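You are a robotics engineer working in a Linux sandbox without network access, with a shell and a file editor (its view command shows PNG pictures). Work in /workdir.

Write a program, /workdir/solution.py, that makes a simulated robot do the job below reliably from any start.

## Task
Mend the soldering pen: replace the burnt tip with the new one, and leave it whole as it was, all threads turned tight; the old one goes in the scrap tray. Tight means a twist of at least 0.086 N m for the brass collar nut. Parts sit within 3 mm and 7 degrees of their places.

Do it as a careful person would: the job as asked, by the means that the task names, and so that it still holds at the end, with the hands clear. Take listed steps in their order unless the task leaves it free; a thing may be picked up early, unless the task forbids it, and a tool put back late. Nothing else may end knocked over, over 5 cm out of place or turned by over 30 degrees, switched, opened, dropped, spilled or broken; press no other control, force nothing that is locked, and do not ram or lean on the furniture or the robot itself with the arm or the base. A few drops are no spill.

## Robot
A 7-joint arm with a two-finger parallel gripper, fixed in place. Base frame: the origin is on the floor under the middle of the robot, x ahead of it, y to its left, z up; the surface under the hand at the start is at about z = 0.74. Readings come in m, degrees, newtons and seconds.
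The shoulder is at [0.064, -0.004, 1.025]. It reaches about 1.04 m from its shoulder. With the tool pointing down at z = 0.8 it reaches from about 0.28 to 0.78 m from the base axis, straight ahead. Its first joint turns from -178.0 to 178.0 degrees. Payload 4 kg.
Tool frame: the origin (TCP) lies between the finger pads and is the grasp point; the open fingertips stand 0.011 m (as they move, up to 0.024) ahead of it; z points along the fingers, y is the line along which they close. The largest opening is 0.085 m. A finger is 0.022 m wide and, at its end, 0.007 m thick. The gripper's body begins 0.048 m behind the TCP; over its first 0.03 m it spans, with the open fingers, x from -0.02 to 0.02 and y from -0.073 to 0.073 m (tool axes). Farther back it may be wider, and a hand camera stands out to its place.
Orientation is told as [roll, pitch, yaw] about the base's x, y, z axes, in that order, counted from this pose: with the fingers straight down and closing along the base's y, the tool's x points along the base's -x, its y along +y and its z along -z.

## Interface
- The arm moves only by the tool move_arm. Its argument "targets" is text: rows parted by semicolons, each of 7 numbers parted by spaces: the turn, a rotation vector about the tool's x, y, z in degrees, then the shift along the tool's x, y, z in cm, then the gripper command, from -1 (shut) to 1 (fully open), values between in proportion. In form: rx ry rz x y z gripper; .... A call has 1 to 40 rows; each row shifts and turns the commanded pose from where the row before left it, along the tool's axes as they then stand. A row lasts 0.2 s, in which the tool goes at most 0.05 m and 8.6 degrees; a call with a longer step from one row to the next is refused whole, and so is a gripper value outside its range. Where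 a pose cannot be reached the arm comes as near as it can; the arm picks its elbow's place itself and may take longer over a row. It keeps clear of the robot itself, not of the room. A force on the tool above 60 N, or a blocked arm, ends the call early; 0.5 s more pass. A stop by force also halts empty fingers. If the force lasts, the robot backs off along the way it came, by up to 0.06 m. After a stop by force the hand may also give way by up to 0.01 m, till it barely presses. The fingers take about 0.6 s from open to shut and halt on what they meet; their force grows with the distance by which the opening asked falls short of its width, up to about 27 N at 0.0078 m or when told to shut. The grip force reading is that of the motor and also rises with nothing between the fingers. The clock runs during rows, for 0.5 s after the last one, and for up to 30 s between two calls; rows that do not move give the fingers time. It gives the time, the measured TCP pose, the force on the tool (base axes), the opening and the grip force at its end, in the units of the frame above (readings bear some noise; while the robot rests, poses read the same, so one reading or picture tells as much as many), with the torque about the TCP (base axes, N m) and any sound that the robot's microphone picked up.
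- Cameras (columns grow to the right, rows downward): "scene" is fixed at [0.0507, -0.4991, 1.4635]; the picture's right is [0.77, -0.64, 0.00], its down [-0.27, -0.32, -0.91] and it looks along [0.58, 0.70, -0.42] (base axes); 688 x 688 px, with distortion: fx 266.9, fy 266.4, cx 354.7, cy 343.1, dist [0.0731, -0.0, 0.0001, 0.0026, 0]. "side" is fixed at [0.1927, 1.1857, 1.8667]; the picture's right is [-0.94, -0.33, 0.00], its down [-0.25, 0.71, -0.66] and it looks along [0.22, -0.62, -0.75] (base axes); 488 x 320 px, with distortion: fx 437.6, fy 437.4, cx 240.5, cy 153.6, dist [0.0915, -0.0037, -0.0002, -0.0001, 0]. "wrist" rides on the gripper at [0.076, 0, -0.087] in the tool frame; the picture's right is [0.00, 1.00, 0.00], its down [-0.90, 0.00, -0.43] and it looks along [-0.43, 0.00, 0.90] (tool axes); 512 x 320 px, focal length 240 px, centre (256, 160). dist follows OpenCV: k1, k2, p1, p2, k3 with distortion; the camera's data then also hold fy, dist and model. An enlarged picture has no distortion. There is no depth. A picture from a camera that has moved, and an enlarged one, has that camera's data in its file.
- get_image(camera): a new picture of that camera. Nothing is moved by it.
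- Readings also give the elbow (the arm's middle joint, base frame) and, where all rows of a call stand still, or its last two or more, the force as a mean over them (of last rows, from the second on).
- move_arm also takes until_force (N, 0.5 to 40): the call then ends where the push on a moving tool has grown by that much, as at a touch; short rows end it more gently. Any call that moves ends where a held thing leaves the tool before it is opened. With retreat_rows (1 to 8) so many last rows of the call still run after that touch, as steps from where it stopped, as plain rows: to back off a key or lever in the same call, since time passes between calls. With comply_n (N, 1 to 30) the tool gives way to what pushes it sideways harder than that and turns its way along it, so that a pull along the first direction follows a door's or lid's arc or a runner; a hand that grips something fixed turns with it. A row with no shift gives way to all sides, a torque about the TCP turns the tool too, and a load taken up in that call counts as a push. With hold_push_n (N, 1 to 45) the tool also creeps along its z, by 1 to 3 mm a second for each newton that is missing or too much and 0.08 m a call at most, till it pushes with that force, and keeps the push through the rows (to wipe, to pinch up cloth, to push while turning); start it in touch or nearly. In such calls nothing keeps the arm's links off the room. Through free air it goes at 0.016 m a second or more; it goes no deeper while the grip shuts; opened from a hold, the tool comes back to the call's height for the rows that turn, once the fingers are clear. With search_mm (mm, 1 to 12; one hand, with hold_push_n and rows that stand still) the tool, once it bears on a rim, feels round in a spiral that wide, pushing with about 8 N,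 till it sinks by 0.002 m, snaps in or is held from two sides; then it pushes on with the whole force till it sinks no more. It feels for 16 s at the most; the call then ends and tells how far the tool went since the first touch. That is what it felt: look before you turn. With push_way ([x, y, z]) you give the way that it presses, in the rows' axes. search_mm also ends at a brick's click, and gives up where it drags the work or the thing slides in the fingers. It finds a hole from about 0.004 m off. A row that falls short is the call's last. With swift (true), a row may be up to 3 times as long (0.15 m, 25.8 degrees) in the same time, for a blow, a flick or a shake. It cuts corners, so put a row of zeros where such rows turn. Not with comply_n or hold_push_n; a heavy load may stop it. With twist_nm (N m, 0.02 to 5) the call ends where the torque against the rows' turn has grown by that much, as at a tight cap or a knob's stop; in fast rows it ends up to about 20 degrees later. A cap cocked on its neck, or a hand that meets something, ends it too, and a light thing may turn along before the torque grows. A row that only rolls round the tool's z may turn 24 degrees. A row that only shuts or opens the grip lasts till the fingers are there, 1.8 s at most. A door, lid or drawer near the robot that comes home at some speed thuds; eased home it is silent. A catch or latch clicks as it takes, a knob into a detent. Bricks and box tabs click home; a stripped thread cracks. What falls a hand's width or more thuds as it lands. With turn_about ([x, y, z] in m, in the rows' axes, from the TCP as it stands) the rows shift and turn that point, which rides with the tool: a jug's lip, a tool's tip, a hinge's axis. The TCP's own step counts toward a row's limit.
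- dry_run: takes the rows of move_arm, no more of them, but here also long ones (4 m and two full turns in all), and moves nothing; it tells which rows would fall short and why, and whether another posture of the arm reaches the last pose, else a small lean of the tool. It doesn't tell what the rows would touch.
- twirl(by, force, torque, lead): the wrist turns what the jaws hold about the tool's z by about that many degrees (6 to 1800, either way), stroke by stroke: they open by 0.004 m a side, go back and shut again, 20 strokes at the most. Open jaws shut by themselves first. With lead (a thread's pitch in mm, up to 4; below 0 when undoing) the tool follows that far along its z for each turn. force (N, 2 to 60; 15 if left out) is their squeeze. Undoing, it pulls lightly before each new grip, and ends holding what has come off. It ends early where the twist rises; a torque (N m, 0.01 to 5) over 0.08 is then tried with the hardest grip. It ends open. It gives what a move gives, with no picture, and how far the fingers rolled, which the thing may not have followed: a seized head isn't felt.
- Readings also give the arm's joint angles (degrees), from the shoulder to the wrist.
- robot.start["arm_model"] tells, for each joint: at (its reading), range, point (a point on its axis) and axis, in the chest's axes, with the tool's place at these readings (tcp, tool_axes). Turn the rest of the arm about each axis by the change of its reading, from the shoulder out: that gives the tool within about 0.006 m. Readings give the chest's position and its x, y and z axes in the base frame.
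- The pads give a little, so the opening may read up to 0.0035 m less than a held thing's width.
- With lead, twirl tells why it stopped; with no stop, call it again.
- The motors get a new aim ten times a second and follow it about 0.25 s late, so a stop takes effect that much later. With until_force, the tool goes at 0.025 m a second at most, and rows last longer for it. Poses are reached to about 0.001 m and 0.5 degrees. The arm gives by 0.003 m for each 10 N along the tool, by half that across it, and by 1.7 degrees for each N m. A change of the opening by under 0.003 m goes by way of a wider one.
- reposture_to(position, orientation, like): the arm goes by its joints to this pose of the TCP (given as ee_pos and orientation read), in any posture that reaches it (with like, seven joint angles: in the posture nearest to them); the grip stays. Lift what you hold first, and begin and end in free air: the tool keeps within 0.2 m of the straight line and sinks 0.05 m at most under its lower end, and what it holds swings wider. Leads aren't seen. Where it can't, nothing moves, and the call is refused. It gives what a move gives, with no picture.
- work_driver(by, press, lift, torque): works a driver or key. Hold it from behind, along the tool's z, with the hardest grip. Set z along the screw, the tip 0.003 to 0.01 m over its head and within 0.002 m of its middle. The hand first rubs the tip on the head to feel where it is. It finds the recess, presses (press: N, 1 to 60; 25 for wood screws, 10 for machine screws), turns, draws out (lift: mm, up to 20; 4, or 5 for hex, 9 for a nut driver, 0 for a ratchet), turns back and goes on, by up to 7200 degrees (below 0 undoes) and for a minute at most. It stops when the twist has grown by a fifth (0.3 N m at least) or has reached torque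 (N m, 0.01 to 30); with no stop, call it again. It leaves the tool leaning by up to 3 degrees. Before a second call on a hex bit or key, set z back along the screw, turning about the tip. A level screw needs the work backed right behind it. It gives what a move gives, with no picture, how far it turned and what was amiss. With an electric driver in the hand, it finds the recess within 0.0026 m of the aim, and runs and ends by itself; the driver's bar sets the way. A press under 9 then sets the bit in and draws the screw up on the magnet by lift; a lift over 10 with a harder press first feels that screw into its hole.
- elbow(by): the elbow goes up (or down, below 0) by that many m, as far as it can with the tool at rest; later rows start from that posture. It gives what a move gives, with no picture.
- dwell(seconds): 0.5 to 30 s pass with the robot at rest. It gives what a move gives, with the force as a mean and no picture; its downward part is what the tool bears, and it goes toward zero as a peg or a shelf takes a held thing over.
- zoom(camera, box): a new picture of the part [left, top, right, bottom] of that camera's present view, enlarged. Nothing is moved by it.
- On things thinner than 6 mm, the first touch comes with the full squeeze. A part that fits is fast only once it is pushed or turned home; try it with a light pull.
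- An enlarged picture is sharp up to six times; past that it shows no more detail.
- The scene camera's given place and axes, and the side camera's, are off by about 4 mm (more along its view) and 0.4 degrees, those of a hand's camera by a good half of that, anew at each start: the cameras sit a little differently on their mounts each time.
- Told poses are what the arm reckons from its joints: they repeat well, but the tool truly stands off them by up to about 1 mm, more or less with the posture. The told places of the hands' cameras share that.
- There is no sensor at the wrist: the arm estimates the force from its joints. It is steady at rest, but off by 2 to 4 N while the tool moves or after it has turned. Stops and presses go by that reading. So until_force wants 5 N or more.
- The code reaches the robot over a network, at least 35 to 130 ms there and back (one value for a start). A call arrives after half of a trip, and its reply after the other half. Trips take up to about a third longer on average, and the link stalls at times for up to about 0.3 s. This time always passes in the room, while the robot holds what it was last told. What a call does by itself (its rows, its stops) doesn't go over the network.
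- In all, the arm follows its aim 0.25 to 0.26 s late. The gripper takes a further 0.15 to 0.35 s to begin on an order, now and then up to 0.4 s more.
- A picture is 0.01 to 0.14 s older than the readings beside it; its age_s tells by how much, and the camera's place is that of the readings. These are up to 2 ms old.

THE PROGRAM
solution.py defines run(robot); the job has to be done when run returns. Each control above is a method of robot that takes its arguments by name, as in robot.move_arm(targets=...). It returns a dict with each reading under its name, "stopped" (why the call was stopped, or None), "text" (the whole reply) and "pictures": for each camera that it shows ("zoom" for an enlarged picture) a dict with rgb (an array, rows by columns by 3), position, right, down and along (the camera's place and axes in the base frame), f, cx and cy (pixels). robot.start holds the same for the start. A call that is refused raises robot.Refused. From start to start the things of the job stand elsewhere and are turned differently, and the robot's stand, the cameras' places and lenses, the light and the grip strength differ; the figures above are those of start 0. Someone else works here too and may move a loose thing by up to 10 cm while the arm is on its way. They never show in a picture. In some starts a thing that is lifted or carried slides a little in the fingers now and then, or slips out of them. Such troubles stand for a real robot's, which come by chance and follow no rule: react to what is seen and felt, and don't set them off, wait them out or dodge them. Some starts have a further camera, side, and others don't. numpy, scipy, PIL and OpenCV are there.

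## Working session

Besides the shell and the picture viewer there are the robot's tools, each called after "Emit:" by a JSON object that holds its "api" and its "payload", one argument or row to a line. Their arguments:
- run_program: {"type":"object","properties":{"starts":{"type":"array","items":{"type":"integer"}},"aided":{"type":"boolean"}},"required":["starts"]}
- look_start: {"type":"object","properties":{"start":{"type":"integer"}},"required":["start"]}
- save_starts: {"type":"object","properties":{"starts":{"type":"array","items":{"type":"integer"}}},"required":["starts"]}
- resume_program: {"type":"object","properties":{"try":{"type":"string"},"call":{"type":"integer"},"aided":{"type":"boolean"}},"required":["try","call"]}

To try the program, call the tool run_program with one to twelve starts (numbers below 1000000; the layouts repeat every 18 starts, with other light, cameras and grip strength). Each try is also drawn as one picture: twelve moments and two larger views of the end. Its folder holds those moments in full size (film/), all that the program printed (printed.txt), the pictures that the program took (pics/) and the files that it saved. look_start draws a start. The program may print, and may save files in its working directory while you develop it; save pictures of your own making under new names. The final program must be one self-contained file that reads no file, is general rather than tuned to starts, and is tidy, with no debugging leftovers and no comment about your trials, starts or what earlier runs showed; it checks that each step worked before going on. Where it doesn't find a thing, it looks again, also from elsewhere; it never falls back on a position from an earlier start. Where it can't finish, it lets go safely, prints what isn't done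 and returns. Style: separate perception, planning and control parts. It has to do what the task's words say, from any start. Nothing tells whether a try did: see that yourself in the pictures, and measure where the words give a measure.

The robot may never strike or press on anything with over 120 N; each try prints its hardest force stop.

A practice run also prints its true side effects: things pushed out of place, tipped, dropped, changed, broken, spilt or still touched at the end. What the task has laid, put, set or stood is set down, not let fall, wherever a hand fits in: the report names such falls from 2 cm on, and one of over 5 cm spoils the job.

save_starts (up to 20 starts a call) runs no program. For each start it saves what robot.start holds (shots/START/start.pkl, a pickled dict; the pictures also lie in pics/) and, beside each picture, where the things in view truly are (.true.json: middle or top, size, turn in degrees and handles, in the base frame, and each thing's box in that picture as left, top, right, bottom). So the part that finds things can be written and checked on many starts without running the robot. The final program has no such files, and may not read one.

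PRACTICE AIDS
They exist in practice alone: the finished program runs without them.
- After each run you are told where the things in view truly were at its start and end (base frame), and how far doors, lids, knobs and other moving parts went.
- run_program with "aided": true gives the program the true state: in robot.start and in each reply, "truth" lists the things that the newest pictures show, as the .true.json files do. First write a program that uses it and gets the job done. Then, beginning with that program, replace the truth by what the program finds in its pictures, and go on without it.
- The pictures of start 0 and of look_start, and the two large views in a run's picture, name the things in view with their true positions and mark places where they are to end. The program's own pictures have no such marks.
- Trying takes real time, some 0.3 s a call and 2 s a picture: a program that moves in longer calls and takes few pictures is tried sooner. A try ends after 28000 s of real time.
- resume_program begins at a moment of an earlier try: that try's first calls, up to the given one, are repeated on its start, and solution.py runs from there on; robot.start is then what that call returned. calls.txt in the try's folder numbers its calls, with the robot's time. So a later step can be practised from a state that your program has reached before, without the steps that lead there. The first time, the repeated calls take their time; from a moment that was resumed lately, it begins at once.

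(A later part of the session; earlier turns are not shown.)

```bash
cd /workdir && ls && cat build.sh && wc -l src/* && cat src/a_head.py src/b_per.py
```

```text
__pycache__
aided1.py
build.sh
cal.pkl
dev.py
ds.py
fit1.pkl
fit1.py
fit2.pkl
fit2.py
fit3.py
lib0.py
lib1.py
mont.py
per.py
per0.py
pics
runs
shots
slides.py
solution.py
src
start0
t1.py
t2.py
#!/bin/sh
cd /workdir
cat src/a_head.py src/b_per.py src/c_plan.py src/d_ctl.py src/e_job.py > per.py
if [ "$1" = final ]; then cp per.py solution.py; else cat per.py src/z_dev.py $1 > solution.py; fi
python3 -c "import per" && python3 -m py_compile solution.py && wc -l solution.py
   77 src/a_head.py
  316 src/b_per.py
   72 src/c_plan.py
  124 src/d_ctl.py
  404 src/e_job.py
   49 src/z_dev.py
 1042 total
"""Replace the burnt tip of a soldering pen that stands upright in a clamp.

The collar nut is undone, the barrel is lifted off with the nut hanging on its
flange and stood on the bench, the burnt tip goes into the scrap tray, the new
tip onto the heater pin, the barrel back over it, and the nut is turned tight.

Lengths are in metres and angles in degrees unless a name or comment says otherwise.
"""
import copy
from collections import namedtuple

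import cv2
import numpy as np
from scipy.spatial.transform import Rotation

# ----------------------------------------------------------------------------
# The robot and the equipment
# ----------------------------------------------------------------------------

UP = np.array([0.0, 0.0, 1.0])
TOOL_DOWN = np.diag([-1.0, 1.0, -1.0])
CAMERA_PLACE = np.array([0.0758, 0.0, -0.0866])     # in the tool frame
CAMERA_AXES = np.array([[0, 1, 0], [-0.9027, 0, -0.4303], [-0.4303, 0, 0.9027]]).T
FULL_OPENING = 0.085
WORK_OPENING = 0.034
FULL_SQUEEZE = 0.0078           # shortfall of the opening that gives the hardest grip
FINGER_LENGTH = 0.0235          # from the TCP to the ends of nearly shut fingers
BENCH_HEIGHT = 0.74             # nominal; measured again on the pen

# Turned parts from their foot upward, in mm: (radius, height, edges), where the
# edges to look for are "o", the rim at this height, and "|", the flank above it.
HANDLE = [(11.4, -45.0, "o"), (8.6, -34.0, ""), (7.5, -33.6, "o"), (7.5, -24.2, "")]
HEATER = [(3.8, -24.0, "|"), (3.8, 0.0, "")]
NUT = [(11.1, 0.0, "o"), (10.7, 10.5, ""), (10.75, 12.9, "o")]
BARREL = [(5.7, 0.0, "|"), (5.6, 49.0, ""), (5.45, 51.3, "o"), (3.17, 51.35, "o")]
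BARREL_MOUTH = BARREL[1:]
TIP = [(4.0, 0.0, "o|"), (4.0, 24.1, "o"), (2.8, 25.2, "o|"), (2.75, 32.9, "o|"), (0.72, 45.1, "o")]

# Heights on the pen count from the seat, the step on which the tip stands.
SEAT_OVER_BENCH = 0.160
NUT_FOOT = -0.031
BARREL_FOOT = -0.024
PIN_TOP = 0.019
TIP_LENGTH = 0.045
NUT_SAG = 0.007                 # how far the nut hangs below a lifted barrel's foot
NUT_WIDTH = 0.0206
PITCH = 0.001
THREAD_LENGTH = 0.006
TIGHT_TORQUE = 0.086

REST_SIZE, REST_TOP, TIP_PEG = (0.19, 0.056), 0.010, 0.070
TRAY_SIZE, TRAY_FLOOR, TRAY_RIM = (0.13, 0.10), 0.004, 0.018


def unit(vector):
    vector = np.asarray(vector, float)
    return vector / np.linalg.norm(vector, axis=-1, keepdims=True)


def level(angle):
    """The horizontal unit vector with this heading."""
    return np.array([np.cos(np.radians(angle)), np.sin(np.radians(angle)), 0.0])


def heading(vector):
    return np.degrees(np.arctan2(vector[1], vector[0]))


def at_height(point, z):
    return np.array([point[0], point[1], z])


def apart(first, second):
    """Distance in the ground plan."""
    return np.linalg.norm(np.asarray(first)[..., :2] - np.asarray(second)[..., :2], axis=-1)


# ----------------------------------------------------------------------------
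# Perception
# ----------------------------------------------------------------------------

Outline = namedtuple("Outline", "pixels normals visible")
Board = namedtuple("Board", "centre angle score")
MOUNT_SPREAD = (0.003, 0.003, 0.006, 0.003, 0.003, 0.003)   # m and rad, in the camera's axes


class View:
    """A picture of the hand camera, with the camera's and the tool's pose."""

    def __init__(self, picture):
        self.rgb = np.asarray(picture["rgb"], np.float32)
        self.tone = cv2.GaussianBlur(np.sqrt(self.rgb + 8), (0, 0), 1.0)
        self.eye = np.array(picture["position"], float)
        axes = np.transpose([picture[name] for name in ("right", "down", "along")])
        self.axes = Rotation.from_matrix(axes).as_matrix()
        self.focal = picture["f"]
        self.centre = np.array([picture["cx"], picture["cy"]]) - 0.5
        self.tool_axes = self.axes @ CAMERA_AXES.T
        self.tcp = self.eye - self.tool_axes @ CAMERA_PLACE
        self.gradients = {}

    def corrected(self, mount_error):
        """This view with the camera shifted (3 values) and turned (3, rad) in its own axes."""
        view = copy.copy(self)
        view.eye = self.eye + self.axes @ mount_error[:3]
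        view.axes = self.axes @ Rotation.from_rotvec(mount_error[3:6]).as_matrix()
        return view

    def project(self, points):
        local = (np.asarray(points) - self.eye) @ self.axes
        return self.centre + self.focal * local[..., :2] / np.maximum(local[..., 2:], 1e-3)

    def outline(self, points, tangents, visible=True):
        pixels = self.project(points)
        along = unit(self.project(points + 1e-4 * tangents) - pixels)
        inside = ((pixels > 3) & (pixels < np.array(self.rgb.shape[1::-1]) - 4)).all(1)
        return Outline(pixels, along[:, ::-1] * [-1, 1], inside & visible)

    def edge_strength(self, pixels, normals, blur):
        """How clearly (0 to 1) an edge runs across each normal."""
        if blur not in self.gradients:
            tone = cv2.GaussianBlur(self.tone, (0, 0), blur)
            self.gradients[blur] = [cv2.Sobel(tone, -1, *way, scale=1 / 8) for way in ((1, 0), (0, 1))]
        gx, gy = (sample(gradient, pixels) for gradient in self.gradients[blur])
        nx, ny = normals[:, :1], normals[:, 1:]
        across = np.linalg.norm(gx * nx + gy * ny, axis=-1)
        along = np.linalg.norm(gx * ny - gy * nx, axis=-1)
        return np.tanh(np.maximum(across - 1.5 * along, 0) / 0.25)

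    def edge_offsets(self, pixels, normals, reach):
        """Distance along each normal to the best edge within reach, and its weight."""
        steps = np.arange(-reach - 1, reach + 1.1, 0.5)
        line = sample(self.tone, pixels[:, None] + steps[:, None] * normals[:, None], cv2.BORDER_REPLICATE)
        slope = np.linalg.norm(line[:, 2:] - line[:, :-2], axis=-1)
        before, peak, after, steps = slope[:, :-2], slope[:, 1:-1], slope[:, 2:], steps[2:-2]
        merit = ((peak >= before) & (peak > after)) * np.sqrt(peak) * np.exp(-0.5 * (steps / reach) ** 2)
        best = np.arange(len(merit)), merit.argmax(1)
        before, peak, after = before[best], peak[best], after[best]
        refinement = np.clip((before - after) / np.minimum(before - 2 * peak + after, -1e-6), -1, 1)
        return steps[best[1]] + refinement / 4, (merit[best] > 0) * ramp(peak, 0.08, 0.4)


def sample(image, pixels, border=cv2.BORDER_CONSTANT):
    grid = pixels.reshape(len(pixels), -1, 2).astype(np.float32)
    values = cv2.remap(image, grid, None, cv2.INTER_LINEAR, borderMode=border)
    return values.reshape(*pixels.shape[:-1], *image.shape[2:])


def ramp(value, zero, one):
    return np.clip((value - zero) / (one - zero), 0, 1)


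def profile_edges(profile, eye):
    """Edge points and tangents of a turned part about z, seen from eye = (x, 0, z)."""
    points, tangents = [], []
    for (radius, height, edges), above in zip(profile, profile[1:] + [None]):
        if "o" in edges:
            angle = np.linspace(0, 2 * np.pi, int(8 * radius) + 10, endpoint=False)
            points.append(np.c_[radius * np.cos(angle), radius * np.sin(angle), height + 0 * angle])
            tangents.append(np.c_[-np.sin(angle), np.cos(angle), 0 * angle])
        if "|" in edges:
            taper = (above[0] - radius) / (above[1] - height)
            cos = np.clip((radius + taper * (eye[2] - height)) / eye[0], -0.99, 0.99)
            share = np.linspace(0.08, 0.92, int((above[1] - height) / 1.6) + 2)[:, None]
            for sin in np.sqrt(1 - cos ** 2) * np.array([-1, 1]):
                low, high = (np.array([r * cos, r * sin, z]) for r, z in ((radius, height), above[:2]))
                points.append(low + share * (high - low))
                tangents.append(unit(high - low) + 0 * share)
    return np.vstack(points), np.vstack(tangents)


def turned_outline(view, parts, origin, axis=UP, screens=()):
    """Outline of coaxial parts, each (profile, height over origin); screens only hide them."""
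    height = (view.eye - origin) @ axis
    front = view.eye - origin - height * axis
    frame = np.array([unit(front), np.cross(axis, unit(front)), axis])
    eye = 1000 * np.array([np.linalg.norm(front), 0, height])
    edges = [profile_edges(profile, eye - 1000 * lift * UP) for profile, lift in parts]
    points = np.vstack([edge[0] + 1000 * lift * UP for edge, (_, lift) in zip(edges, parts)])
    tangents = np.vstack([edge[1] for edge in edges])
    sight = points[:, None] + unit(eye - points)[:, None] * np.arange(0.7, 60, 0.7)[:, None]
    off_axis = np.hypot(sight[..., 0], sight[..., 1])
    visible = np.ones(len(points), bool)
    for profile, lift in (*parts, *screens):
        radii, heights, _ = zip(*profile)
        solid = np.interp(sight[..., 2] - 1000 * lift, heights, radii, left=0, right=0)
        visible &= (off_axis > solid - 0.05).all(1)
    return view.outline(origin + points @ frame / 1000, tangents @ frame, visible)


def pads_outline(view):
    """Outline of the plates behind the finger pads, at the working opening."""
    inner, outer, back, front = 0.0187, 0.0238, -0.0141, 0.0199
    lengthwise = [(y, z, 0, 1) for y in (inner, outer) for z in np.linspace(back, front, 16)[1:-1]]
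    crosswise = [(y, z, 1, 0) for z in (back, front) for y in np.linspace(inner, outer, 12)[2:-2]]
    rows = np.array([(0.011, side * y, z, 0, dy, dz) for y, z, dy, dz in lengthwise + crosswise for side in (-1, 1)])
    return view.outline(view.tcp + rows[:, :3] @ view.tool_axes.T, rows[:, 3:] @ view.tool_axes.T)


def match(view, outline, blur=0.5):
    """How well (0 to 1) the picture bears out an outline."""
    pixels, normals, visible = outline
    return view.edge_strength(pixels[visible], normals[visible], blur).mean() if visible.sum() > 20 else 0.0


def best_shift(view, outline, reach):
    """The shift within reach (pixels) that lays an outline on the picture's edges."""
    pixels, normals, visible = outline
    if not visible.any():
        return np.zeros(2)
    steps = np.arange(-reach, reach + 1, 2.0)
    shifts = np.stack(np.meshgrid(steps, steps), -1).reshape(-1, 2)
    return shifts[view.edge_strength(pixels[visible] + shifts[:, None], normals[visible], 1.3).mean(1).argmax()]


def fit_outline(views, model, guess, spread, search=0):
    """Fit the values of model(view, values) to the edges; returns them and the worst view's match.

    spread is how far each value may plausibly be from its guess; search is the
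    reach, in pixels, of a coarse search that comes first.
    """
    guess, spread = np.array(guess, float), np.array(spread, float)
    values = guess.copy()
    for reach in [None] * bool(search) + [5, 4, 3, 2.5, 2.5]:
        rows, errors = [np.eye(len(values))], [(guess - values) / spread]
        for view in views:
            pixels, normals, visible = outline = model(view, values)
            if reach is None:
                offsets, weights = normals @ best_shift(view, outline, search), 1.0
            else:
                offsets, weights = view.edge_offsets(pixels, normals, reach)
                weights = weights / np.hypot(1, 2 * offsets / reach)
            weights = 0.2 * weights * visible
            slopes = [100 * ((model(view, values + step).pixels - pixels) * normals).sum(1)
                      for step in np.diag(spread / 100)]
            rows.append(weights[:, None] * np.transpose(slopes))
            errors.append(weights * offsets)
        values += spread * np.linalg.lstsq(np.vstack(rows), np.concatenate(errors), rcond=None)[0]
    return values, min(match(view, model(view, values)) for view in views)


def whole_pen(nut_rise=0.0):
    return [(HANDLE, 0.0), (NUT, NUT_FOOT + nut_rise), (BARREL, BARREL_FOOT), (TIP, 0.0)]


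def calibrate_on_pads(view):
    """The camera's mounting error from an uncorrected view of the fingers, and the match."""
    def model(view, values):
        return pads_outline(view.corrected(values))

    guesses = [(0, 0, along, 0, 0, 0) for along in np.arange(-0.015, 0.016, 0.003)]
    return max((fit_outline([view], model, guess, MOUNT_SPREAD, search=44) for guess in guesses),
               key=lambda fit: fit[1])


def calibrate_on_pen(pads_view, pen_views, mount_error, seat):
    """A better mounting error and the pen's seat from uncorrected views all round it, and the match."""
    def model(view, values):
        if view is pads_view:
            return pads_outline(view.corrected(values))
        return turned_outline(view.corrected(values), whole_pen(), values[6:])

    values, quality = fit_outline([pads_view, *pen_views], model, [*mount_error, *seat],
                                  [*MOUNT_SPREAD, 0.01, 0.01, 0.01], search=44)
    return values[:6], values[6:], quality


def locate_upright(views, parts, guess, search, screens=()):
    """Where upright parts stand, at the height of the guess and within search of it; and the match."""
    def model(view, xy):
        return turned_outline(view, parts, at_height(xy, guess[2]), screens=screens)

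    reach = search * views[0].focal / np.linalg.norm(views[0].eye - guess)
    xy, quality = fit_outline(views, model, guess[:2], [0.02, 0.02], reach)
    return at_height(xy, guess[2]), quality


def scan_height(view, model, heights):
    """Fit model(view, (height, x, y)): any of these heights, next to no shift across."""
    start = max(heights, key=lambda height: match(view, model(view, (height, 0, 0)), blur=1.3))
    values, quality = fit_outline([view], model, (start, 0, 0), (0.003, 0.0003, 0.0003))
    return values[0], quality


def measure_nut_rise(view, seat):
    """How far the nut stands above its tight place, and the match."""
    def model(view, values):
        parts = whole_pen(values[0])
        return turned_outline(view, parts[:2], seat + [*values[1:], 0], screens=parts[2:])

    return scan_height(view, model, np.arange(-0.001, 0.012, 0.0005))


def measure_hang(view, profile, expected):
    """How far the foot of a held part is ahead of the TCP, and the match."""
    def model(view, values):
        foot = view.tcp + view.tool_axes @ [*values[1:], values[0]]
        return turned_outline(view, [(profile, 0.0)], foot, -view.tool_axes[:, 2])

    return scan_height(view, model, expected + np.arange(-0.008, 0.034, 0.0005))


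class Colours:
    """Soft masks of the materials in a wide view, judged against the white of the bench."""

    def __init__(self, view):
        pixels = view.rgb[::4, ::4].reshape(-1, 3) + 1
        pale = pixels[pixels.min(1) >= min(0.7, np.median(pixels.min(1) / pixels.max(1))) * pixels.max(1)]
        white = np.median(pale[pale.sum(1) >= np.percentile(pale.sum(1), 60)], axis=0)
        relative = cv2.GaussianBlur(view.rgb + 1, (0, 0), 0.7) / white
        light = relative.mean(2)
        green, blue = relative[..., 1] / relative[..., 0], relative[..., 2] / relative[..., 0]
        slope = np.hypot(cv2.Sobel(light, -1, 1, 0), cv2.Sobel(light, -1, 0, 1)) / 8
        self.red = ramp(green, 0.66, 0.56) * ramp(blue, 0.75, 0.62)
        self.yellow = ramp(blue, 0.52, 0.38) * ramp(green, 0.52, 0.62)
        self.wood = ramp(blue, 0.3, 0.4) * ramp(blue, 0.8, 0.68) * ramp(green, 0.58, 0.66)
        self.dark = ramp(light, 0.62, 0.48) * ramp(blue, 0.65, 0.8)
        self.bench = ((abs(blue - 1) < 0.12) & (light > 0.62) & (slope < 0.035)).astype(np.float32)


def ground_grid(centre, half, cell, angle=0.0):
    """A square grid of points at the height of centre; its first index runs along the heading angle."""
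    steps = np.arange(-half, half + cell / 2, cell)
    return centre + steps[:, None, None] * level(angle) + steps[None, :, None] * level(angle + 90)


def pen_likeness(view, grid):
    """For each bench point, how much the view shows a slim yellow handle on a dark clamp there."""
    colours = Colours(view)
    across = np.cross(UP, unit((view.eye - grid) * [1, 1, 0] + 1e-9))

    def mean(mask, offsets):
        return np.mean([sample(mask, view.project(grid + offset)) for offset in offsets], axis=0)

    heights = [z * UP for z in (0.05, 0.06, 0.07, 0.08, 0.09, 0.125)]
    handle = mean(colours.yellow, [z + side * across for z in heights for side in (-0.005, 0.005)])
    beside = mean(colours.yellow, [z + side * across for z in heights for side in (-0.02, 0.02)])
    clamp = mean(colours.dark, [0.028 * level(angle) for angle in range(0, 360, 30)])
    around = mean(colours.dark, [0.07 * level(angle) for angle in range(0, 360, 30)])
    return np.maximum(handle - beside, 0) * np.maximum(clamp - around, 0)


def find_pen(views, near):
    """The likeliest seat of a pen within 0.6 m of a point, or None."""
    grid = ground_grid(at_height(near, BENCH_HEIGHT), 0.6, 0.004)
    likeness = np.mean([pen_likeness(view, grid) for view in views], axis=0)
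    if likeness.max() < 0.15:
        return None
    return grid[np.unravel_index(likeness.argmax(), likeness.shape)] + SEAT_OVER_BENCH * UP


def find_board(view, mask, size, near):
    """The rectangle of this size, at the height of near, that best fills a mask and ends with it."""
    def best_at(centre, half, cell, angle):
        grid = ground_grid(centre, half, cell, angle)
        plan = sample(mask, view.project(grid))
        inner = [2 * round(length / cell / 2 - 0.5) + 1 for length in size[::-1]]
        outer = [count + 2 * round(0.012 / cell) for count in inner]
        within, total = (cv2.boxFilter(plan, -1, tuple(box), normalize=False, borderType=cv2.BORDER_REPLICATE)
                         for box in (inner, outer))
        score = within / np.prod(inner) - 1.5 * (total - within) / (np.prod(outer) - np.prod(inner))
        return Board(grid[np.unravel_index(score.argmax(), score.shape)], angle, score.max())

    rough = max((best_at(near, 0.45, 0.004, angle) for angle in range(0, 180, 6)), key=lambda board: board.score)
    return max((best_at(rough.centre, 0.14, 0.001, rough.angle + turn) for turn in range(-5, 6)),
               key=lambda board: board.score)


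def find_tray(view, bench):
    tray = find_board(view, Colours(view).red, TRAY_SIZE, at_height(view.tcp, bench + TRAY_RIM))
    return tray if tray.score > 0.5 else None


def find_rest(view, bench):
    rest = find_board(view, Colours(view).wood, REST_SIZE, at_height(view.tcp, bench + REST_TOP))
    return rest if rest.score > 0.5 else None


def free_room(view, grid):
    """For each point of a bench grid, the distance to the nearest spot that is not bare bench."""
    bare = np.pad(sample(Colours(view).bench, view.project(grid)) > 0.5, 1)
    return cv2.distanceTransform(bare.astype(np.uint8), cv2.DIST_L2, 5)[1:-1, 1:-1] * apart(grid[0, 0], grid[0, 1])


def burnt_tip_in_tray(view, tray):
    """Whether a black thing as large as a tip shows on the tray's floor."""
    floor = ground_grid(tray.centre - (TRAY_RIM - TRAY_FLOOR) * UP, TRAY_SIZE[0] / 2, 0.001, tray.angle)
    inside = abs((floor - tray.centre) @ level(tray.angle + 90)) < TRAY_SIZE[1] / 2
    red = sample(view.rgb, view.project(floor))[inside][:, 0]
    square_mm = (red < 0.5 * np.median(red)).sum()
    return 60 < square_mm < 900
```

```bash
cd /workdir && cat src/c_plan.py src/d_ctl.py
```

```text
# ----------------------------------------------------------------------------
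# Planning
# ----------------------------------------------------------------------------

def tool_axes(yaw, lean=0.0):
    """Fingers down, the camera facing the heading yaw, the hand leaning to the camera's side."""
    return Rotation.from_euler("yz", [-lean, yaw], degrees=True).as_matrix() @ TOOL_DOWN


def home_yaw(point):
    """The yaw that leaves the wrist most of its range for clockwise turns over a point."""
    return heading(point) - 38


class Reach:
    """Where the arm can hold the tool pointing down."""

    def __init__(self, start):
        joints = np.array(start["arm_model"]["point"])
        self.shoulder = start["chest position"] + at_height(joints[0], joints[1, 2])
        self.length = np.linalg.norm(joints[3] - joints[1]) + np.linalg.norm(joints[5] - joints[3]) - 0.002
        self.hand = np.linalg.norm(start["arm_model"]["tcp"] - joints[5])

    def ceiling(self, points):
        rise = np.sqrt(np.maximum(self.length ** 2 - apart(points, self.shoulder) ** 2, 0))
        return self.shoulder[2] + rise - self.hand

    def drawn_in(self, point):
        """The point, moved level along its bearing until it is in easy reach."""
        farthest = np.sqrt((self.length - 0.02) ** 2 - (point[2] + self.hand - self.shoulder[2]) ** 2)
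        radius = np.clip(apart(point, self.shoulder), 0.3, farthest)
        return at_height(self.shoulder + radius * level(heading(point - self.shoulder)), point[2])

    def crossing(self, start, goal, height):
        """Points from over start to over goal, at this height or as near to it as can be."""
        points = np.linspace(start, goal, int(apart(start, goal) / 0.03) + 2)
        points[:, 2] = np.minimum(height, self.ceiling(points))
        return points


def clear_yaw(point, posts):
    """The yaw nearest to home at which a lowered hand keeps clear of these upright things."""
    def merit(yaw):
        discs = [(point, 0.045), (point - 0.076 * level(yaw), 0.045),
                 (point + 0.045 * level(yaw + 90), 0.025), (point - 0.045 * level(yaw + 90), 0.025)]
        clearance = min(apart(centre, post) - radius for centre, radius in discs for post in posts)
        return min(clearance, 0.05) - 1e-4 * (home_yaw(point) - yaw)

    return max(home_yaw(point) - np.arange(0, 111, 5), key=merit)


def lookouts(centre, height):
    """Places from which to look for something: first over the centre, then round it."""
    yield at_height(centre, height)
    for radius in (0.15, 0.35):
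        for bearing in (90, -90, 180):
            yield at_height(centre + radius * level(heading(centre) + bearing), height)


def choose_parking(grid, room, seat, reach, keep_clear):
    """A bare spot on the bench near the pen, on the robot's side of it; or None."""
    from_pen = apart(grid, seat)
    allowed = ((room > 0.03) & (from_pen > 0.1) & ((grid - seat) @ level(home_yaw(seat)) < 0)
               & (reach.ceiling(grid) > seat[2] + 0.12) & (apart(grid, reach.shoulder) > 0.3))
    merit = np.minimum(room, 0.06) - 0.2 * from_pen
    for point in keep_clear:
        merit += 0.5 * np.minimum(apart(grid, point), 0.12)
    if not allowed.any():
        return None
    return grid[allowed][merit[allowed].argmax()]


# ----------------------------------------------------------------------------
# Control
# ----------------------------------------------------------------------------

class Setback(Exception):
    """A step did not work."""


class Slipped(Setback):
    """The held part is no longer in the fingers."""


class Arm:
    """Moves the tool by poses in the base frame and keeps track of the commanded pose."""

    def __init__(self, robot):
        self.robot, self.reading = robot, robot.start
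        self.aim, self.aim_axes = self.position, self.axes
        self.opening = FULL_OPENING

    @property
    def position(self):
        return np.array(self.reading["ee_pos"])

    @property
    def axes(self):
        return Rotation.from_euler("xyz", self.reading["orientation"], degrees=True).as_matrix() @ TOOL_DOWN

    @property
    def yaw(self):
        return heading(self.aim_axes[:, 1]) - 90

    @property
    def width(self):
        return self.reading["grip_width"]

    @property
    def twist(self):
        """The torque against a clockwise turn about the vertical, plus a slowly drifting bias."""
        return self.reading["ft_torque"][2]

    def rows_to(self, position, axes, step, turn=8.0):
        """Rows of at most this step and turn from the aim to a pose, which becomes the aim."""
        shift = position - self.aim
        rotation = Rotation.from_matrix(self.aim_axes.T @ axes).as_rotvec(degrees=True)
        count = int(np.ceil(max(np.linalg.norm(shift) / step, np.linalg.norm(rotation) / turn, 1) - 1e-6))
        rows = []
        for index in range(count):
            frame = self.aim_axes @ Rotation.from_rotvec(rotation * index / count, degrees=True).as_matrix()
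            rows.append([*rotation / count, *100 * shift @ frame / count])
        self.aim, self.aim_axes = np.array(position), axes
        return rows

    def send(self, rows, touch=None):
        """Run rows; returns whether they ended early at a push of touch newtons."""
        limits = {"until_force": touch} if touch else {}
        grip = 2 * self.opening / FULL_OPENING - 1
        for first in range(0, len(rows), 40):
            targets = "; ".join(" ".join(f"{value:.4f}" for value in (*row, grip)) for row in rows[first:first + 40])
            self.reading = self.robot.move_arm(targets=targets, **limits)
            stopped = self.reading["stopped"] or next((key for key in self.reading if "out of reach" in key), None)
            if stopped:
                self.aim, self.aim_axes = self.position, self.axes
                if "left the tool" in stopped:
                    raise Slipped("the part slipped out of the fingers")
                if touch and "force" in stopped:
                    return True
                raise Setback(f"the arm did not get there ({stopped})")
        return False

    def move(self, position, axes=None, step=0.04, touch=None, trim=False):
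        """Go straight to a pose; with trim, also take out most of the present tracking error."""
        axes = self.aim_axes if axes is None else axes
        if trim:
            self.aim = self.aim + 0.7 * (self.position - self.aim)
            error = Rotation.from_matrix(self.aim_axes.T @ self.axes).as_rotvec()
            self.aim_axes = self.aim_axes @ Rotation.from_rotvec(0.5 * error).as_matrix()
        return self.send(self.rows_to(position, axes, step), touch)

    def follow(self, poses):
        """Go through poses in one call; a pose given twice makes a sharp corner."""
        self.send([row for position, axes in poses for row in self.rows_to(position, axes, 0.04)])

    def roll(self, angle, sink=0.0, rest=0):
        """Turn clockwise (seen from above) about the tool's axis and sink along it, then rest some rows."""
        count = int(np.ceil(abs(angle) / 20))
        self.aim = self.aim + sink * self.aim_axes[:, 2]
        self.aim_axes = self.aim_axes @ Rotation.from_euler("z", angle, degrees=True).as_matrix()
        self.send([[0, 0, angle / count, 0, 0, 100 * sink / count]] * count + [[0] * 6] * rest)

    def set_opening(self, opening):
        if opening != self.opening:
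            self.opening = opening
            self.send([[0] * 6])

    def raise_elbow(self):
        """Undo the swing of the elbow that quick rolls of the wrist bring."""
        self.reading = self.robot.elbow(by=0.3)


class Eyes:
    """Takes pictures with the hand camera, corrected for the way it sits on its mount."""

    def __init__(self, robot, arm):
        self.robot, self.arm = robot, arm
        self.first = View(robot.start["pictures"]["wrist"])
        self.mount_error = np.zeros(6)

    def wide(self):
        return View(self.robot.get_image(camera="wrist")["pictures"]["wrist"]).corrected(self.mount_error)

    def uncorrected_close_up(self, point, size):
        """An enlarged view, size high at the distance of the point on which it is centred."""
        local = ((point - self.arm.position) @ self.arm.axes - CAMERA_PLACE) @ CAMERA_AXES - self.mount_error[:3]
        frame = np.array(self.first.rgb.shape[1::-1])
        half = frame / 2 * np.clip(self.first.focal * size / abs(local[2]) / frame[1], 1 / 6, 1)
        middle = np.clip(self.first.centre + self.first.focal * local[:2] / local[2], half, frame - half)
        box = [int(round(value)) for value in (*(middle - half), *(middle + half))]
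        return View(self.robot.zoom(camera="wrist", box=box)["pictures"]["zoom"])

    def close_up(self, point, size):
        return self.uncorrected_close_up(point, size).corrected(self.mount_error)
```

```bash
cd /workdir && cat src/e_job.py src/z_dev.py
```

```text
# ----------------------------------------------------------------------------
# The job
# ----------------------------------------------------------------------------

# mark is the outline that shows between the fingers; hold is the TCP's height over the foot.
Part = namedtuple("Part", "name profile mark width length hold")
SLEEVE = Part("barrel", BARREL, BARREL_MOUTH, 0.0112, 0.051, 0.0385)
OLD_TIP = Part("burnt tip", TIP, TIP, 0.008, TIP_LENGTH, 0.0265)
NEW_TIP = OLD_TIP._replace(name="new tip")

SEEN = 0.4                      # least match of an outline that counts as found
TOUCH = 6                       # N
STROKE = 200                    # turn of the wrist per grip on the nut
NUDGES = [(0, 0), (0, 0), (0.0012, 0), (-0.0012, 0), (0, 0.0012), (0, -0.0012), (0.0024, 0), (-0.0024, 0)]


class Job:
    def __init__(self, robot):
        self.arm = Arm(robot)
        self.eyes = Eyes(robot, self.arm)
        self.reach = Reach(robot.start)
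        self.seat = self.tray = self.rest = self.parking = None
        self.tight_rise = self.hardest_grip = None

    @property
    def bench(self):
        return self.seat[2] - SEAT_OVER_BENCH

    # Getting about

    def travel(self, goal, yaw=None):
        """Go up, across above the pen's top, and down to the goal."""
        yaw = home_yaw(goal) if yaw is None else yaw
        if goal[2] > self.reach.ceiling(goal):
            raise Setback("the place is out of the arm's reach")
        if apart(self.arm.aim, goal) < 0.005:
            self.arm.move(goal, tool_axes(yaw))
            return
        top = BENCH_HEIGHT + SEAT_OVER_BENCH if self.seat is None else self.seat[2]
        points = self.reach.crossing(self.arm.aim, goal, max(top + 0.12, goal[2], self.arm.aim[2]))
        if self.seat is not None and (points[apart(points, self.seat) < 0.075, 2] < top + 0.08).any():
            raise Setback("the arm cannot pass high enough over the pen")
        yaws = np.linspace(yaw + (self.arm.yaw - yaw + 180) % 360 - 180, yaw, len(points))
        poses = [(point, tool_axes(angle)) for point, angle in zip(points, yaws)]
        self.arm.follow([poses[0], *poses, poses[-1], (goal, tool_axes(yaw))])

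    def over_pen(self, height):
        self.travel(self.seat + height * UP)

    def search(self, name, finder, centre):
        """Look from here, then from other places round the centre, until finder(view) gives something."""
        found = finder(self.eyes.wide())
        for lookout in lookouts(centre, self.bench + 0.33):
            if found is not None:
                break
            self.travel(self.reach.drawn_in(lookout))
            found = finder(self.eyes.wide())
        if found is None:
            raise Setback(f"the {name} was not found")
        return found

    # Handling parts

    def hang(self, part):
        """How far below the TCP the held part's foot is; it may have slid in the fingers."""
        if self.arm.width < part.width / 2:
            raise Slipped(f"the {part.name} is not in the fingers")
        hang, quality = measure_hang(self.eyes.close_up(self.arm.position - 0.012 * UP, 0.06), part.mark, part.hold)
        if quality < 0.3:
            raise Setback(f"the {part.name} does not sit straight in the fingers")
        return hang

    def grasp(self, part, foot):
        """From right above an upright part, come down round it and grip it."""
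        self.arm.set_opening(WORK_OPENING)
        self.arm.move(foot + (part.hold + 0.02) * UP, step=0.02, trim=True)
        self.arm.move(foot + part.hold * UP, step=0.005, touch=2 * TOUCH, trim=True)
        if abs(self.arm.position[2] - foot[2] - part.hold) > 0.004:
            raise Setback(f"something is in the way beside the {part.name}")
        self.arm.set_opening(0)
        if not -0.004 < self.arm.width - part.width < 0.002:
            self.arm.set_opening(WORK_OPENING)
            raise Setback(f"the fingers missed the {part.name}")

    def lower_onto(self, foot, hang):
        """Lower the held part until it bears; returns how far above foot it stopped."""
        for _ in range(2):
            self.arm.move(foot + (hang - 0.004) * UP, step=0.003, touch=TOUCH, trim=True)
            gap = self.arm.position[2] - hang - foot[2]
            if gap < 0.002:
                break
            self.arm.move(self.arm.aim + 0.002 * UP)
        return gap

    def let_go(self, part, foot):
        self.arm.set_opening(WORK_OPENING)
        self.arm.move(at_height(self.arm.aim, foot[2] + part.length + 0.035), step=0.015)

    def pinpoint(self, part, guess):
        """Go over an upright part and return the place of its foot, as seen from two sides."""
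        yaw = clear_yaw(guess, [self.seat])
        above = (part.length + 0.035) * UP
        inward = min(level(yaw + 90), level(yaw - 90), key=lambda side: side @ guess)
        screens = [(NUT, 0.0)] if part is SLEEVE else []
        self.arm.set_opening(WORK_OPENING)
        self.travel(guess + above + 0.02 * (inward + UP), yaw)
        first = self.eyes.close_up(guess + part.length / 2 * UP, 0.065)
        foot, quality = locate_upright([first], [(part.profile, 0.0)], guess, 0.012, screens)
        if quality > SEEN:
            self.arm.move(foot + above)
            second = self.eyes.close_up(foot + part.length / 2 * UP, 0.05)
            foot, quality = locate_upright([second, first], [(part.profile, 0.0)], foot, 0.001, screens)
        if quality < SEEN:
            raise Setback(f"the {part.name} does not stand where it was seen")
        return foot

    def recheck_seat(self, screens):
        """Measure the pen's axis again in the arm's present posture."""
        view = self.eyes.close_up(self.seat - 0.025 * UP, 0.05)
        seat, quality = locate_upright([view], [(HANDLE, 0.0)], self.seat, 0.002, screens)
        if quality > SEEN and apart(seat, self.seat) < 0.002:
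            self.seat = (self.seat + seat) / 2

    def slide_on(self, part, foot_height):
        """From right above the pen, slide the held part down to its place and let go."""
        hang = self.hang(part)
        for nudge in NUDGES:
            foot = self.seat + self.arm.aim_axes[:, :2] @ nudge + foot_height * UP
            self.arm.move(at_height(foot, self.arm.aim[2] - 0.001), tool_axes(home_yaw(self.seat)), trim=True)
            self.arm.move(foot + (hang - 0.004) * UP, step=0.004, touch=TOUCH, trim=True)
            hang = self.hang(part)
            if self.arm.position[2] - hang - foot[2] < 0.002:
                self.let_go(part, self.seat)
                return
            self.arm.move(self.arm.aim + 0.004 * UP)
        raise Setback(f"the {part.name} does not go onto the pen")

    # Turning the nut

    def surround_nut(self, turned=0.0):
        """Put the open fingers round the nut, with the wrist this far clockwise from home."""
        axes = tool_axes(home_yaw(self.seat) - turned)
        self.arm.set_opening(WORK_OPENING)
        if np.linalg.norm(self.arm.aim - self.seat) > 0.01:
            self.over_pen(0.06)
            self.arm.move(self.seat + 0.02 * UP, step=0.02, trim=True)
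            self.arm.move(self.seat + 0.0003 * UP, step=0.005, touch=2 * TOUCH, trim=True)
            if self.arm.position[2] > self.seat[2] + 0.003:
                raise Setback("the fingers do not get down to the nut")
        missing = turned - ((home_yaw(self.seat) - self.arm.yaw + 80) % 360 - 80)
        if abs(missing) > 5:
            self.arm.roll(missing)
        self.arm.move(self.seat + 0.0003 * UP, axes, trim=True)

    def grip_nut(self, force=None):
        """Squeeze the nut with about this force, or as hard as the fingers can."""
        hardest = force is None or force >= self.hardest_grip
        self.arm.set_opening(0 if hardest else NUT_WIDTH - FULL_SQUEEZE * force / self.hardest_grip)
        if abs(self.arm.width - NUT_WIDTH) > 0.003:
            raise Setback("the fingers missed the nut")
        if hardest:
            self.hardest_grip = self.arm.reading["grip_force"]

    def spin_nut(self, travel, force=None):
        """Screw the nut down by this length (up, if negative); ends holding it."""
        angle = 360 * travel / PITCH
        strokes = int(np.ceil(abs(angle) / STROKE))
        for _ in range(strokes):
            self.surround_nut(max(-angle / strokes, 0))
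            self.grip_nut(force)
            self.arm.roll(angle / strokes, travel / strokes)

    def nut_rise(self):
        """How far the nut stands above the place where it was first found tight."""
        for turned in (0, 40, 80):
            self.surround_nut(turned)
            rise, quality = measure_nut_rise(self.eyes.close_up(self.seat - 0.026 * UP, 0.045), self.seat)
            if quality > SEEN:
                self.tight_rise = rise if self.tight_rise is None else self.tight_rise
                return rise - self.tight_rise
        raise Setback("the nut is not seen on the pen")

    def nut_lifts_freely(self):
        held = self.arm.aim
        resisted = self.arm.move(held + 0.005 * UP, step=0.001, touch=TOUCH)
        self.arm.move(held, step=0.002)
        return not resisted

    def cinch_nut(self, force):
        """Turn on in small steps until the nut has twice borne well over the torque asked for.

        The reading of the twist drifts, so what counts is its drop when the fingers open.
        """
        proofs = 0
        for _ in range(2):
            self.surround_nut()
            self.grip_nut(force)
            slack = self.arm.twist
            for _ in range(STROKE // 7):
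                self.arm.roll(7, rest=2)
                loaded = self.arm.twist
                if loaded - slack > 1.6 * TIGHT_TORQUE:
                    self.arm.set_opening(WORK_OPENING)
                    slack = self.arm.twist
                    proofs += loaded - slack > 1.45 * TIGHT_TORQUE
                    if proofs == 2:
                        return True
                    self.arm.move(self.seat + 0.0003 * UP, trim=True)
                    slack = self.arm.twist
                    self.grip_nut(force)
                else:
                    slack = min(slack, loaded)
        return False

    # The steps

    def measure_pen(self):
        """Find the pen, calibrate the hand camera on the fingers and on it, and note what lies round it."""
        self.arm.set_opening(WORK_OPENING)
        start = self.arm.position
        guess = find_pen([self.eyes.first], start)
        for lookout in lookouts(0.55 * level(heading(start)), BENCH_HEIGHT + 0.39):
            if guess is None:
                self.travel(self.reach.drawn_in(lookout))
                guess = find_pen([self.eyes.wide()], lookout)
            if guess is not None and self.inspect_pen(guess):
                return
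            guess = None
        raise Setback("the pen was not found")

    def inspect_pen(self, guess):
        """Look closely at a likely pen; returns whether it is one."""
        self.travel(self.reach.drawn_in(guess - 0.06 * level(home_yaw(guess)) + 0.21 * UP))
        pads = self.eyes.uncorrected_close_up(self.arm.position + self.arm.axes @ [0.011, 0, 0.003], 0.055)
        self.eyes.mount_error, quality = calibrate_on_pads(pads)
        overview = self.eyes.wide()
        guess = find_pen([overview], guess)
        if guess is None or quality < 0.7:
            return False
        guess, quality = locate_upright([self.eyes.close_up(guess, 0.1)], whole_pen(), guess, 0.02)
        if quality < SEEN:
            return False
        self.travel(guess + 0.08 * UP)
        views = []
        for turn in (0, 90, 90):
            if turn:
                self.arm.move(self.arm.aim, tool_axes(self.arm.yaw - turn))
            views.append(self.eyes.uncorrected_close_up(guess + 0.005 * UP, 0.065))
        self.arm.roll(-180)
        self.arm.raise_elbow()
        mount_error, seat, quality = calibrate_on_pen(pads, views, self.eyes.mount_error, guess)
        if quality < 0.55:
            return False
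        self.eyes.mount_error, self.seat = mount_error, seat
        self.tray, self.rest = find_tray(overview, self.bench), find_rest(overview, self.bench)
        return True

    def undo_nut(self):
        for _ in range(8):
            left = max(THREAD_LENGTH + 0.0005 - self.nut_rise(), 0.0005)
            self.spin_nut(-min(left, 0.0033))
            if left < 0.0036 and self.nut_lifts_freely():
                self.arm.set_opening(WORK_OPENING)
                self.over_pen(0.06)
                self.arm.raise_elbow()
                return
        raise Setback("the nut does not come off its thread")

    def parking_in(self, view):
        grid = ground_grid(at_height(self.seat, self.bench), 0.3, 0.003)
        keep_clear = [self.rest.centre] if self.rest else []
        if self.tray:
            keep_clear.append(self.tray.centre - 0.07 * level(home_yaw(self.tray.centre)))
        return choose_parking(grid, free_room(view, grid), self.seat, self.reach, keep_clear)

    def barrel_clear_height(self):
        """The height of the TCP at which the held barrel and nut clear the tip's point."""
        return self.seat[2] + TIP_LENGTH + NUT_SAG + self.hang(SLEEVE) + 0.006

    def park_barrel(self):
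        self.travel(self.parking + 0.14 * UP, clear_yaw(self.parking, [self.seat]))
        hang = self.hang(SLEEVE)
        self.arm.move(self.parking + (hang + NUT_SAG + 0.02) * UP, step=0.02)
        if self.lower_onto(self.parking, self.hang(SLEEVE)) > 0.002:
            raise Setback("the barrel does not get down to the bench")
        self.let_go(SLEEVE, self.parking)

    def take_off_barrel(self):
        self.over_pen(0.1)
        self.parking = self.search("room for the barrel", self.parking_in, self.seat)
        self.over_pen(0.06)
        self.grasp(SLEEVE, self.seat + BARREL_FOOT * UP)
        self.arm.move(at_height(self.seat, min(self.seat[2] + 0.12, self.reach.ceiling(self.seat))), step=0.008)
        if self.barrel_clear_height() > self.arm.aim[2]:
            self.slide_on(SLEEVE, BARREL_FOOT)
            raise Setback("the barrel slid too far down in the fingers")
        self.park_barrel()

    def scrap_old_tip(self):
        self.over_pen(0.07)
        self.grasp(OLD_TIP, self.seat)
        self.arm.move(self.seat + 0.07 * UP, step=0.006)
        self.hang(OLD_TIP)
        if self.tray:
            self.travel(self.reach.drawn_in(at_height(self.tray.centre, self.seat[2] + 0.1)))
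        self.tray = self.search("scrap tray", lambda view: find_tray(view, self.bench), self.seat)
        yaw = clear_yaw(self.tray.centre, [self.seat, self.parking])
        foot = at_height(self.tray.centre + 0.015 * level(yaw), self.bench + TRAY_FLOOR)
        self.travel(foot + 0.13 * UP, yaw)
        hang = self.hang(OLD_TIP)
        axes = tool_axes(yaw, lean=20)
        touch_down = foot - hang * axes[:, 2]
        self.arm.move(touch_down + 0.02 * UP, axes, step=0.025)
        self.arm.move(touch_down - 0.002 * UP, step=0.003, touch=TOUCH)
        self.arm.set_opening(0.02)
        self.arm.move(at_height(self.tray.centre, self.bench + 0.17), tool_axes(yaw), step=0.025)
        view = self.eyes.wide()
        self.tray = find_tray(view, self.bench) or self.tray
        if not burnt_tip_in_tray(view, self.tray):
            raise Setback("the burnt tip is not seen in the tray")

    def new_tip_in(self, view):
        """The foot of the new tip on one of the rest's end pegs, or None."""
        rest = find_rest(view, self.bench)
        if rest is None:
            return None
        self.rest = rest
        pegs = [rest.centre + end * TIP_PEG * level(rest.angle) for end in (-1, 1)]
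        for peg in sorted(pegs, key=np.linalg.norm):
            foot, quality = locate_upright([self.eyes.close_up(peg + 0.022 * UP, 0.06)], [(TIP, 0.0)], peg, 0.012)
            if quality > SEEN:
                return foot
        return None

    def fit_new_tip(self):
        self.arm.set_opening(WORK_OPENING)
        centre = self.rest.centre if self.rest else self.seat
        self.travel(self.reach.drawn_in(at_height(centre - 0.07 * level(home_yaw(centre)), self.seat[2] + 0.1)))
        foot = self.pinpoint(NEW_TIP, self.search("new tip", self.new_tip_in, centre))
        self.grasp(NEW_TIP, foot)
        self.arm.move(self.arm.aim + 0.035 * UP, step=0.006)
        self.hang(NEW_TIP)
        self.over_pen(0.085)
        self.recheck_seat([(HEATER, 0.0)])
        self.arm.move(self.seat + (PIN_TOP + self.hang(NEW_TIP) + 0.005) * UP, step=0.01, trim=True)
        self.slide_on(NEW_TIP, 0.0)
        view = self.eyes.close_up(self.seat + 0.022 * UP, 0.05)
        if locate_upright([view], [(TIP, 0.0)], self.seat, 0)[1] < 0.3:
            raise Setback("the new tip is not seen on its seat")

    def put_on_barrel(self):
        foot = self.pinpoint(SLEEVE, self.parking)
        self.grasp(SLEEVE, foot)
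        self.arm.move(self.arm.aim + 0.03 * UP, step=0.006)
        top = min(self.seat[2] + 0.12, self.reach.ceiling(self.seat))
        if self.barrel_clear_height() <= top:
            self.travel(at_height(self.seat - 0.03 * level(heading(self.seat)), top))
        if self.barrel_clear_height() > top:
            self.park_barrel()
            raise Setback("the barrel slid too far down in the fingers")
        self.arm.move(at_height(self.seat, top), tool_axes(home_yaw(self.seat)), step=0.01)
        self.recheck_seat([(HEATER, 0.0), (TIP, 0.0)])
        self.slide_on(SLEEVE, BARREL_FOOT)

    def tighten_nut(self):
        rise = self.nut_rise()
        for _ in range(8):
            if rise < 0.0005:
                break
            travel = min(rise - 0.0002, 0.0033)
            self.spin_nut(travel, force=15)
            before, rise = rise, self.nut_rise()
            if rise > 0.001 and before - rise < travel / 4:
                self.spin_nut(-PITCH / 2)
        else:
            raise Setback("the nut does not run down its thread")
        if not (self.cinch_nut(20) or self.cinch_nut(28)):
            raise Setback("the nut was not felt to be tight")
        if self.nut_rise() > 0.001:
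            raise Setback("the nut stands too high")
        self.over_pen(0.08)

    def withdraw(self):
        self.arm.set_opening(WORK_OPENING)
        self.travel(self.reach.drawn_in(at_height(0.8 * self.arm.aim, BENCH_HEIGHT + 0.36)))


def run(robot):
    job = Job(robot)
    steps = [("find the pen", job.measure_pen),
             ("undo the collar nut", job.undo_nut),
             ("take off the barrel", job.take_off_barrel),
             ("put the burnt tip in the scrap tray", job.scrap_old_tip),
             ("fit the new tip", job.fit_new_tip),
             ("put the barrel back", job.put_on_barrel),
             ("tighten the collar nut", job.tighten_nut)]
    for index, (name, step) in enumerate(steps):
        try:
            step()
        except (Setback, robot.Refused) as setback:
            print(f"Could not {name}: {setback}.")
            print("Not done:", "; ".join(name for name, _ in steps[index:]))
            break
    job.withdraw()


# ---- development logging ----
import pickle as _pk, traceback as _tb
_LOG=open('log.txt','w'); _PICS=[]
np.set_printoptions(precision=4,suppress=True,linewidth=250)
def _p(*a): print(*a,file=_LOG); _LOG.flush()
def _wrap(n):
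    f=globals()[n]
    def g(*a,**k):
        r=f(*a,**k); _p('   >',n,str(r).replace('np.float64','').replace('np.float32','').replace('array','').replace('\n',' ')[:260]); return r
    globals()[n]=g
for _n in 'calibrate_on_pads calibrate_on_pen locate_upright measure_nut_rise measure_hang find_pen find_board burnt_tip_in_tray choose_parking clear_yaw'.split():
    if _n in globals(): _wrap(_n)
def _wrapm(n):
    f=getattr(Job,n)
    def g(s,*a,**k):
        _p('##',n,*[x.name if isinstance(x,Part) else x for x in a if not callable(x)],k or '')
        try: return f(s,*a,**k)
        except Exception as e: _p('!!',n,repr(e)); raise
    setattr(Job,n,g)
for _n,_f in list(vars(Job).items()):
    if callable(_f) and _n not in('__init__','travel','over_pen','surround_nut','grip_nut'): _wrapm(_n)
_NAMES={'new tip':'new','burnt tip':'old','steel barrel':'bar','brass collar nut':'nut','wooden tip rest':'rest','scrap tray':'tray'}
class _Spy:
    def __init__(s,rb): s.rb=rb; s.start=rb.start; s.Refused=rb.Refused; s.T={}; s.n=0; s.last=rb.start
    def __getattr__(s,n):
        def g(**k):
            s.n+=1; r=getattr(s.rb,n)(**k); out=''
            for t in r.get('truth',[]):
                m=_NAMES.get(t['name'])
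                if m:
                    v=(t['centre'],t['yaw'],t['tilt'])
                    if s.T.get(m)!=v: out+=f' | {m} {v}'
                    s.T[m]=v
            if n in('zoom','get_image'):
                _p(s.n,n,k.get('box',''),out)
                _PICS.append(dict(n=s.n,pic={a:b for a,b in list(r['pictures'].values())[0].items() if a!='rgb'},T=dict(s.T),r={a:s.last[a] for a in('t','ee_pos','orientation','grip_width')},tag='/'.join(f.name for f in _tb.extract_stack() if f.name in vars(Job))))
            else:
                s.last=r
                ex={a:b for a,b in r.items() if a not in ('t','ee_pos','orientation','ft_force','ft_torque','grip_width','grip_force','joint angles','stopped','text','pictures','truth','elbow','chest position','chest axes','mean force',"joints allow a turn about the tool's z of") and not a.startswith('stopped')}
                _p(s.n,n[:4],r['t'],r['ee_pos'],r['orientation'],'F',r['ft_force'],r['ft_torque'][2],'w',r['grip_width'],r['grip_force'],[round(j) for j in r['joint angles']][2::2],k.get('until_force',''),(r['stopped'] or '')[:60],ex or '',out)
            return r
        return g
_run=run
def run(robot):
    spy=_Spy(robot)
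    try: _run(spy); print('end t',spy.last['t'],'calls',spy.n)
    finally: _pk.dump(_PICS,open('log.pkl','wb')); _LOG.close()
```

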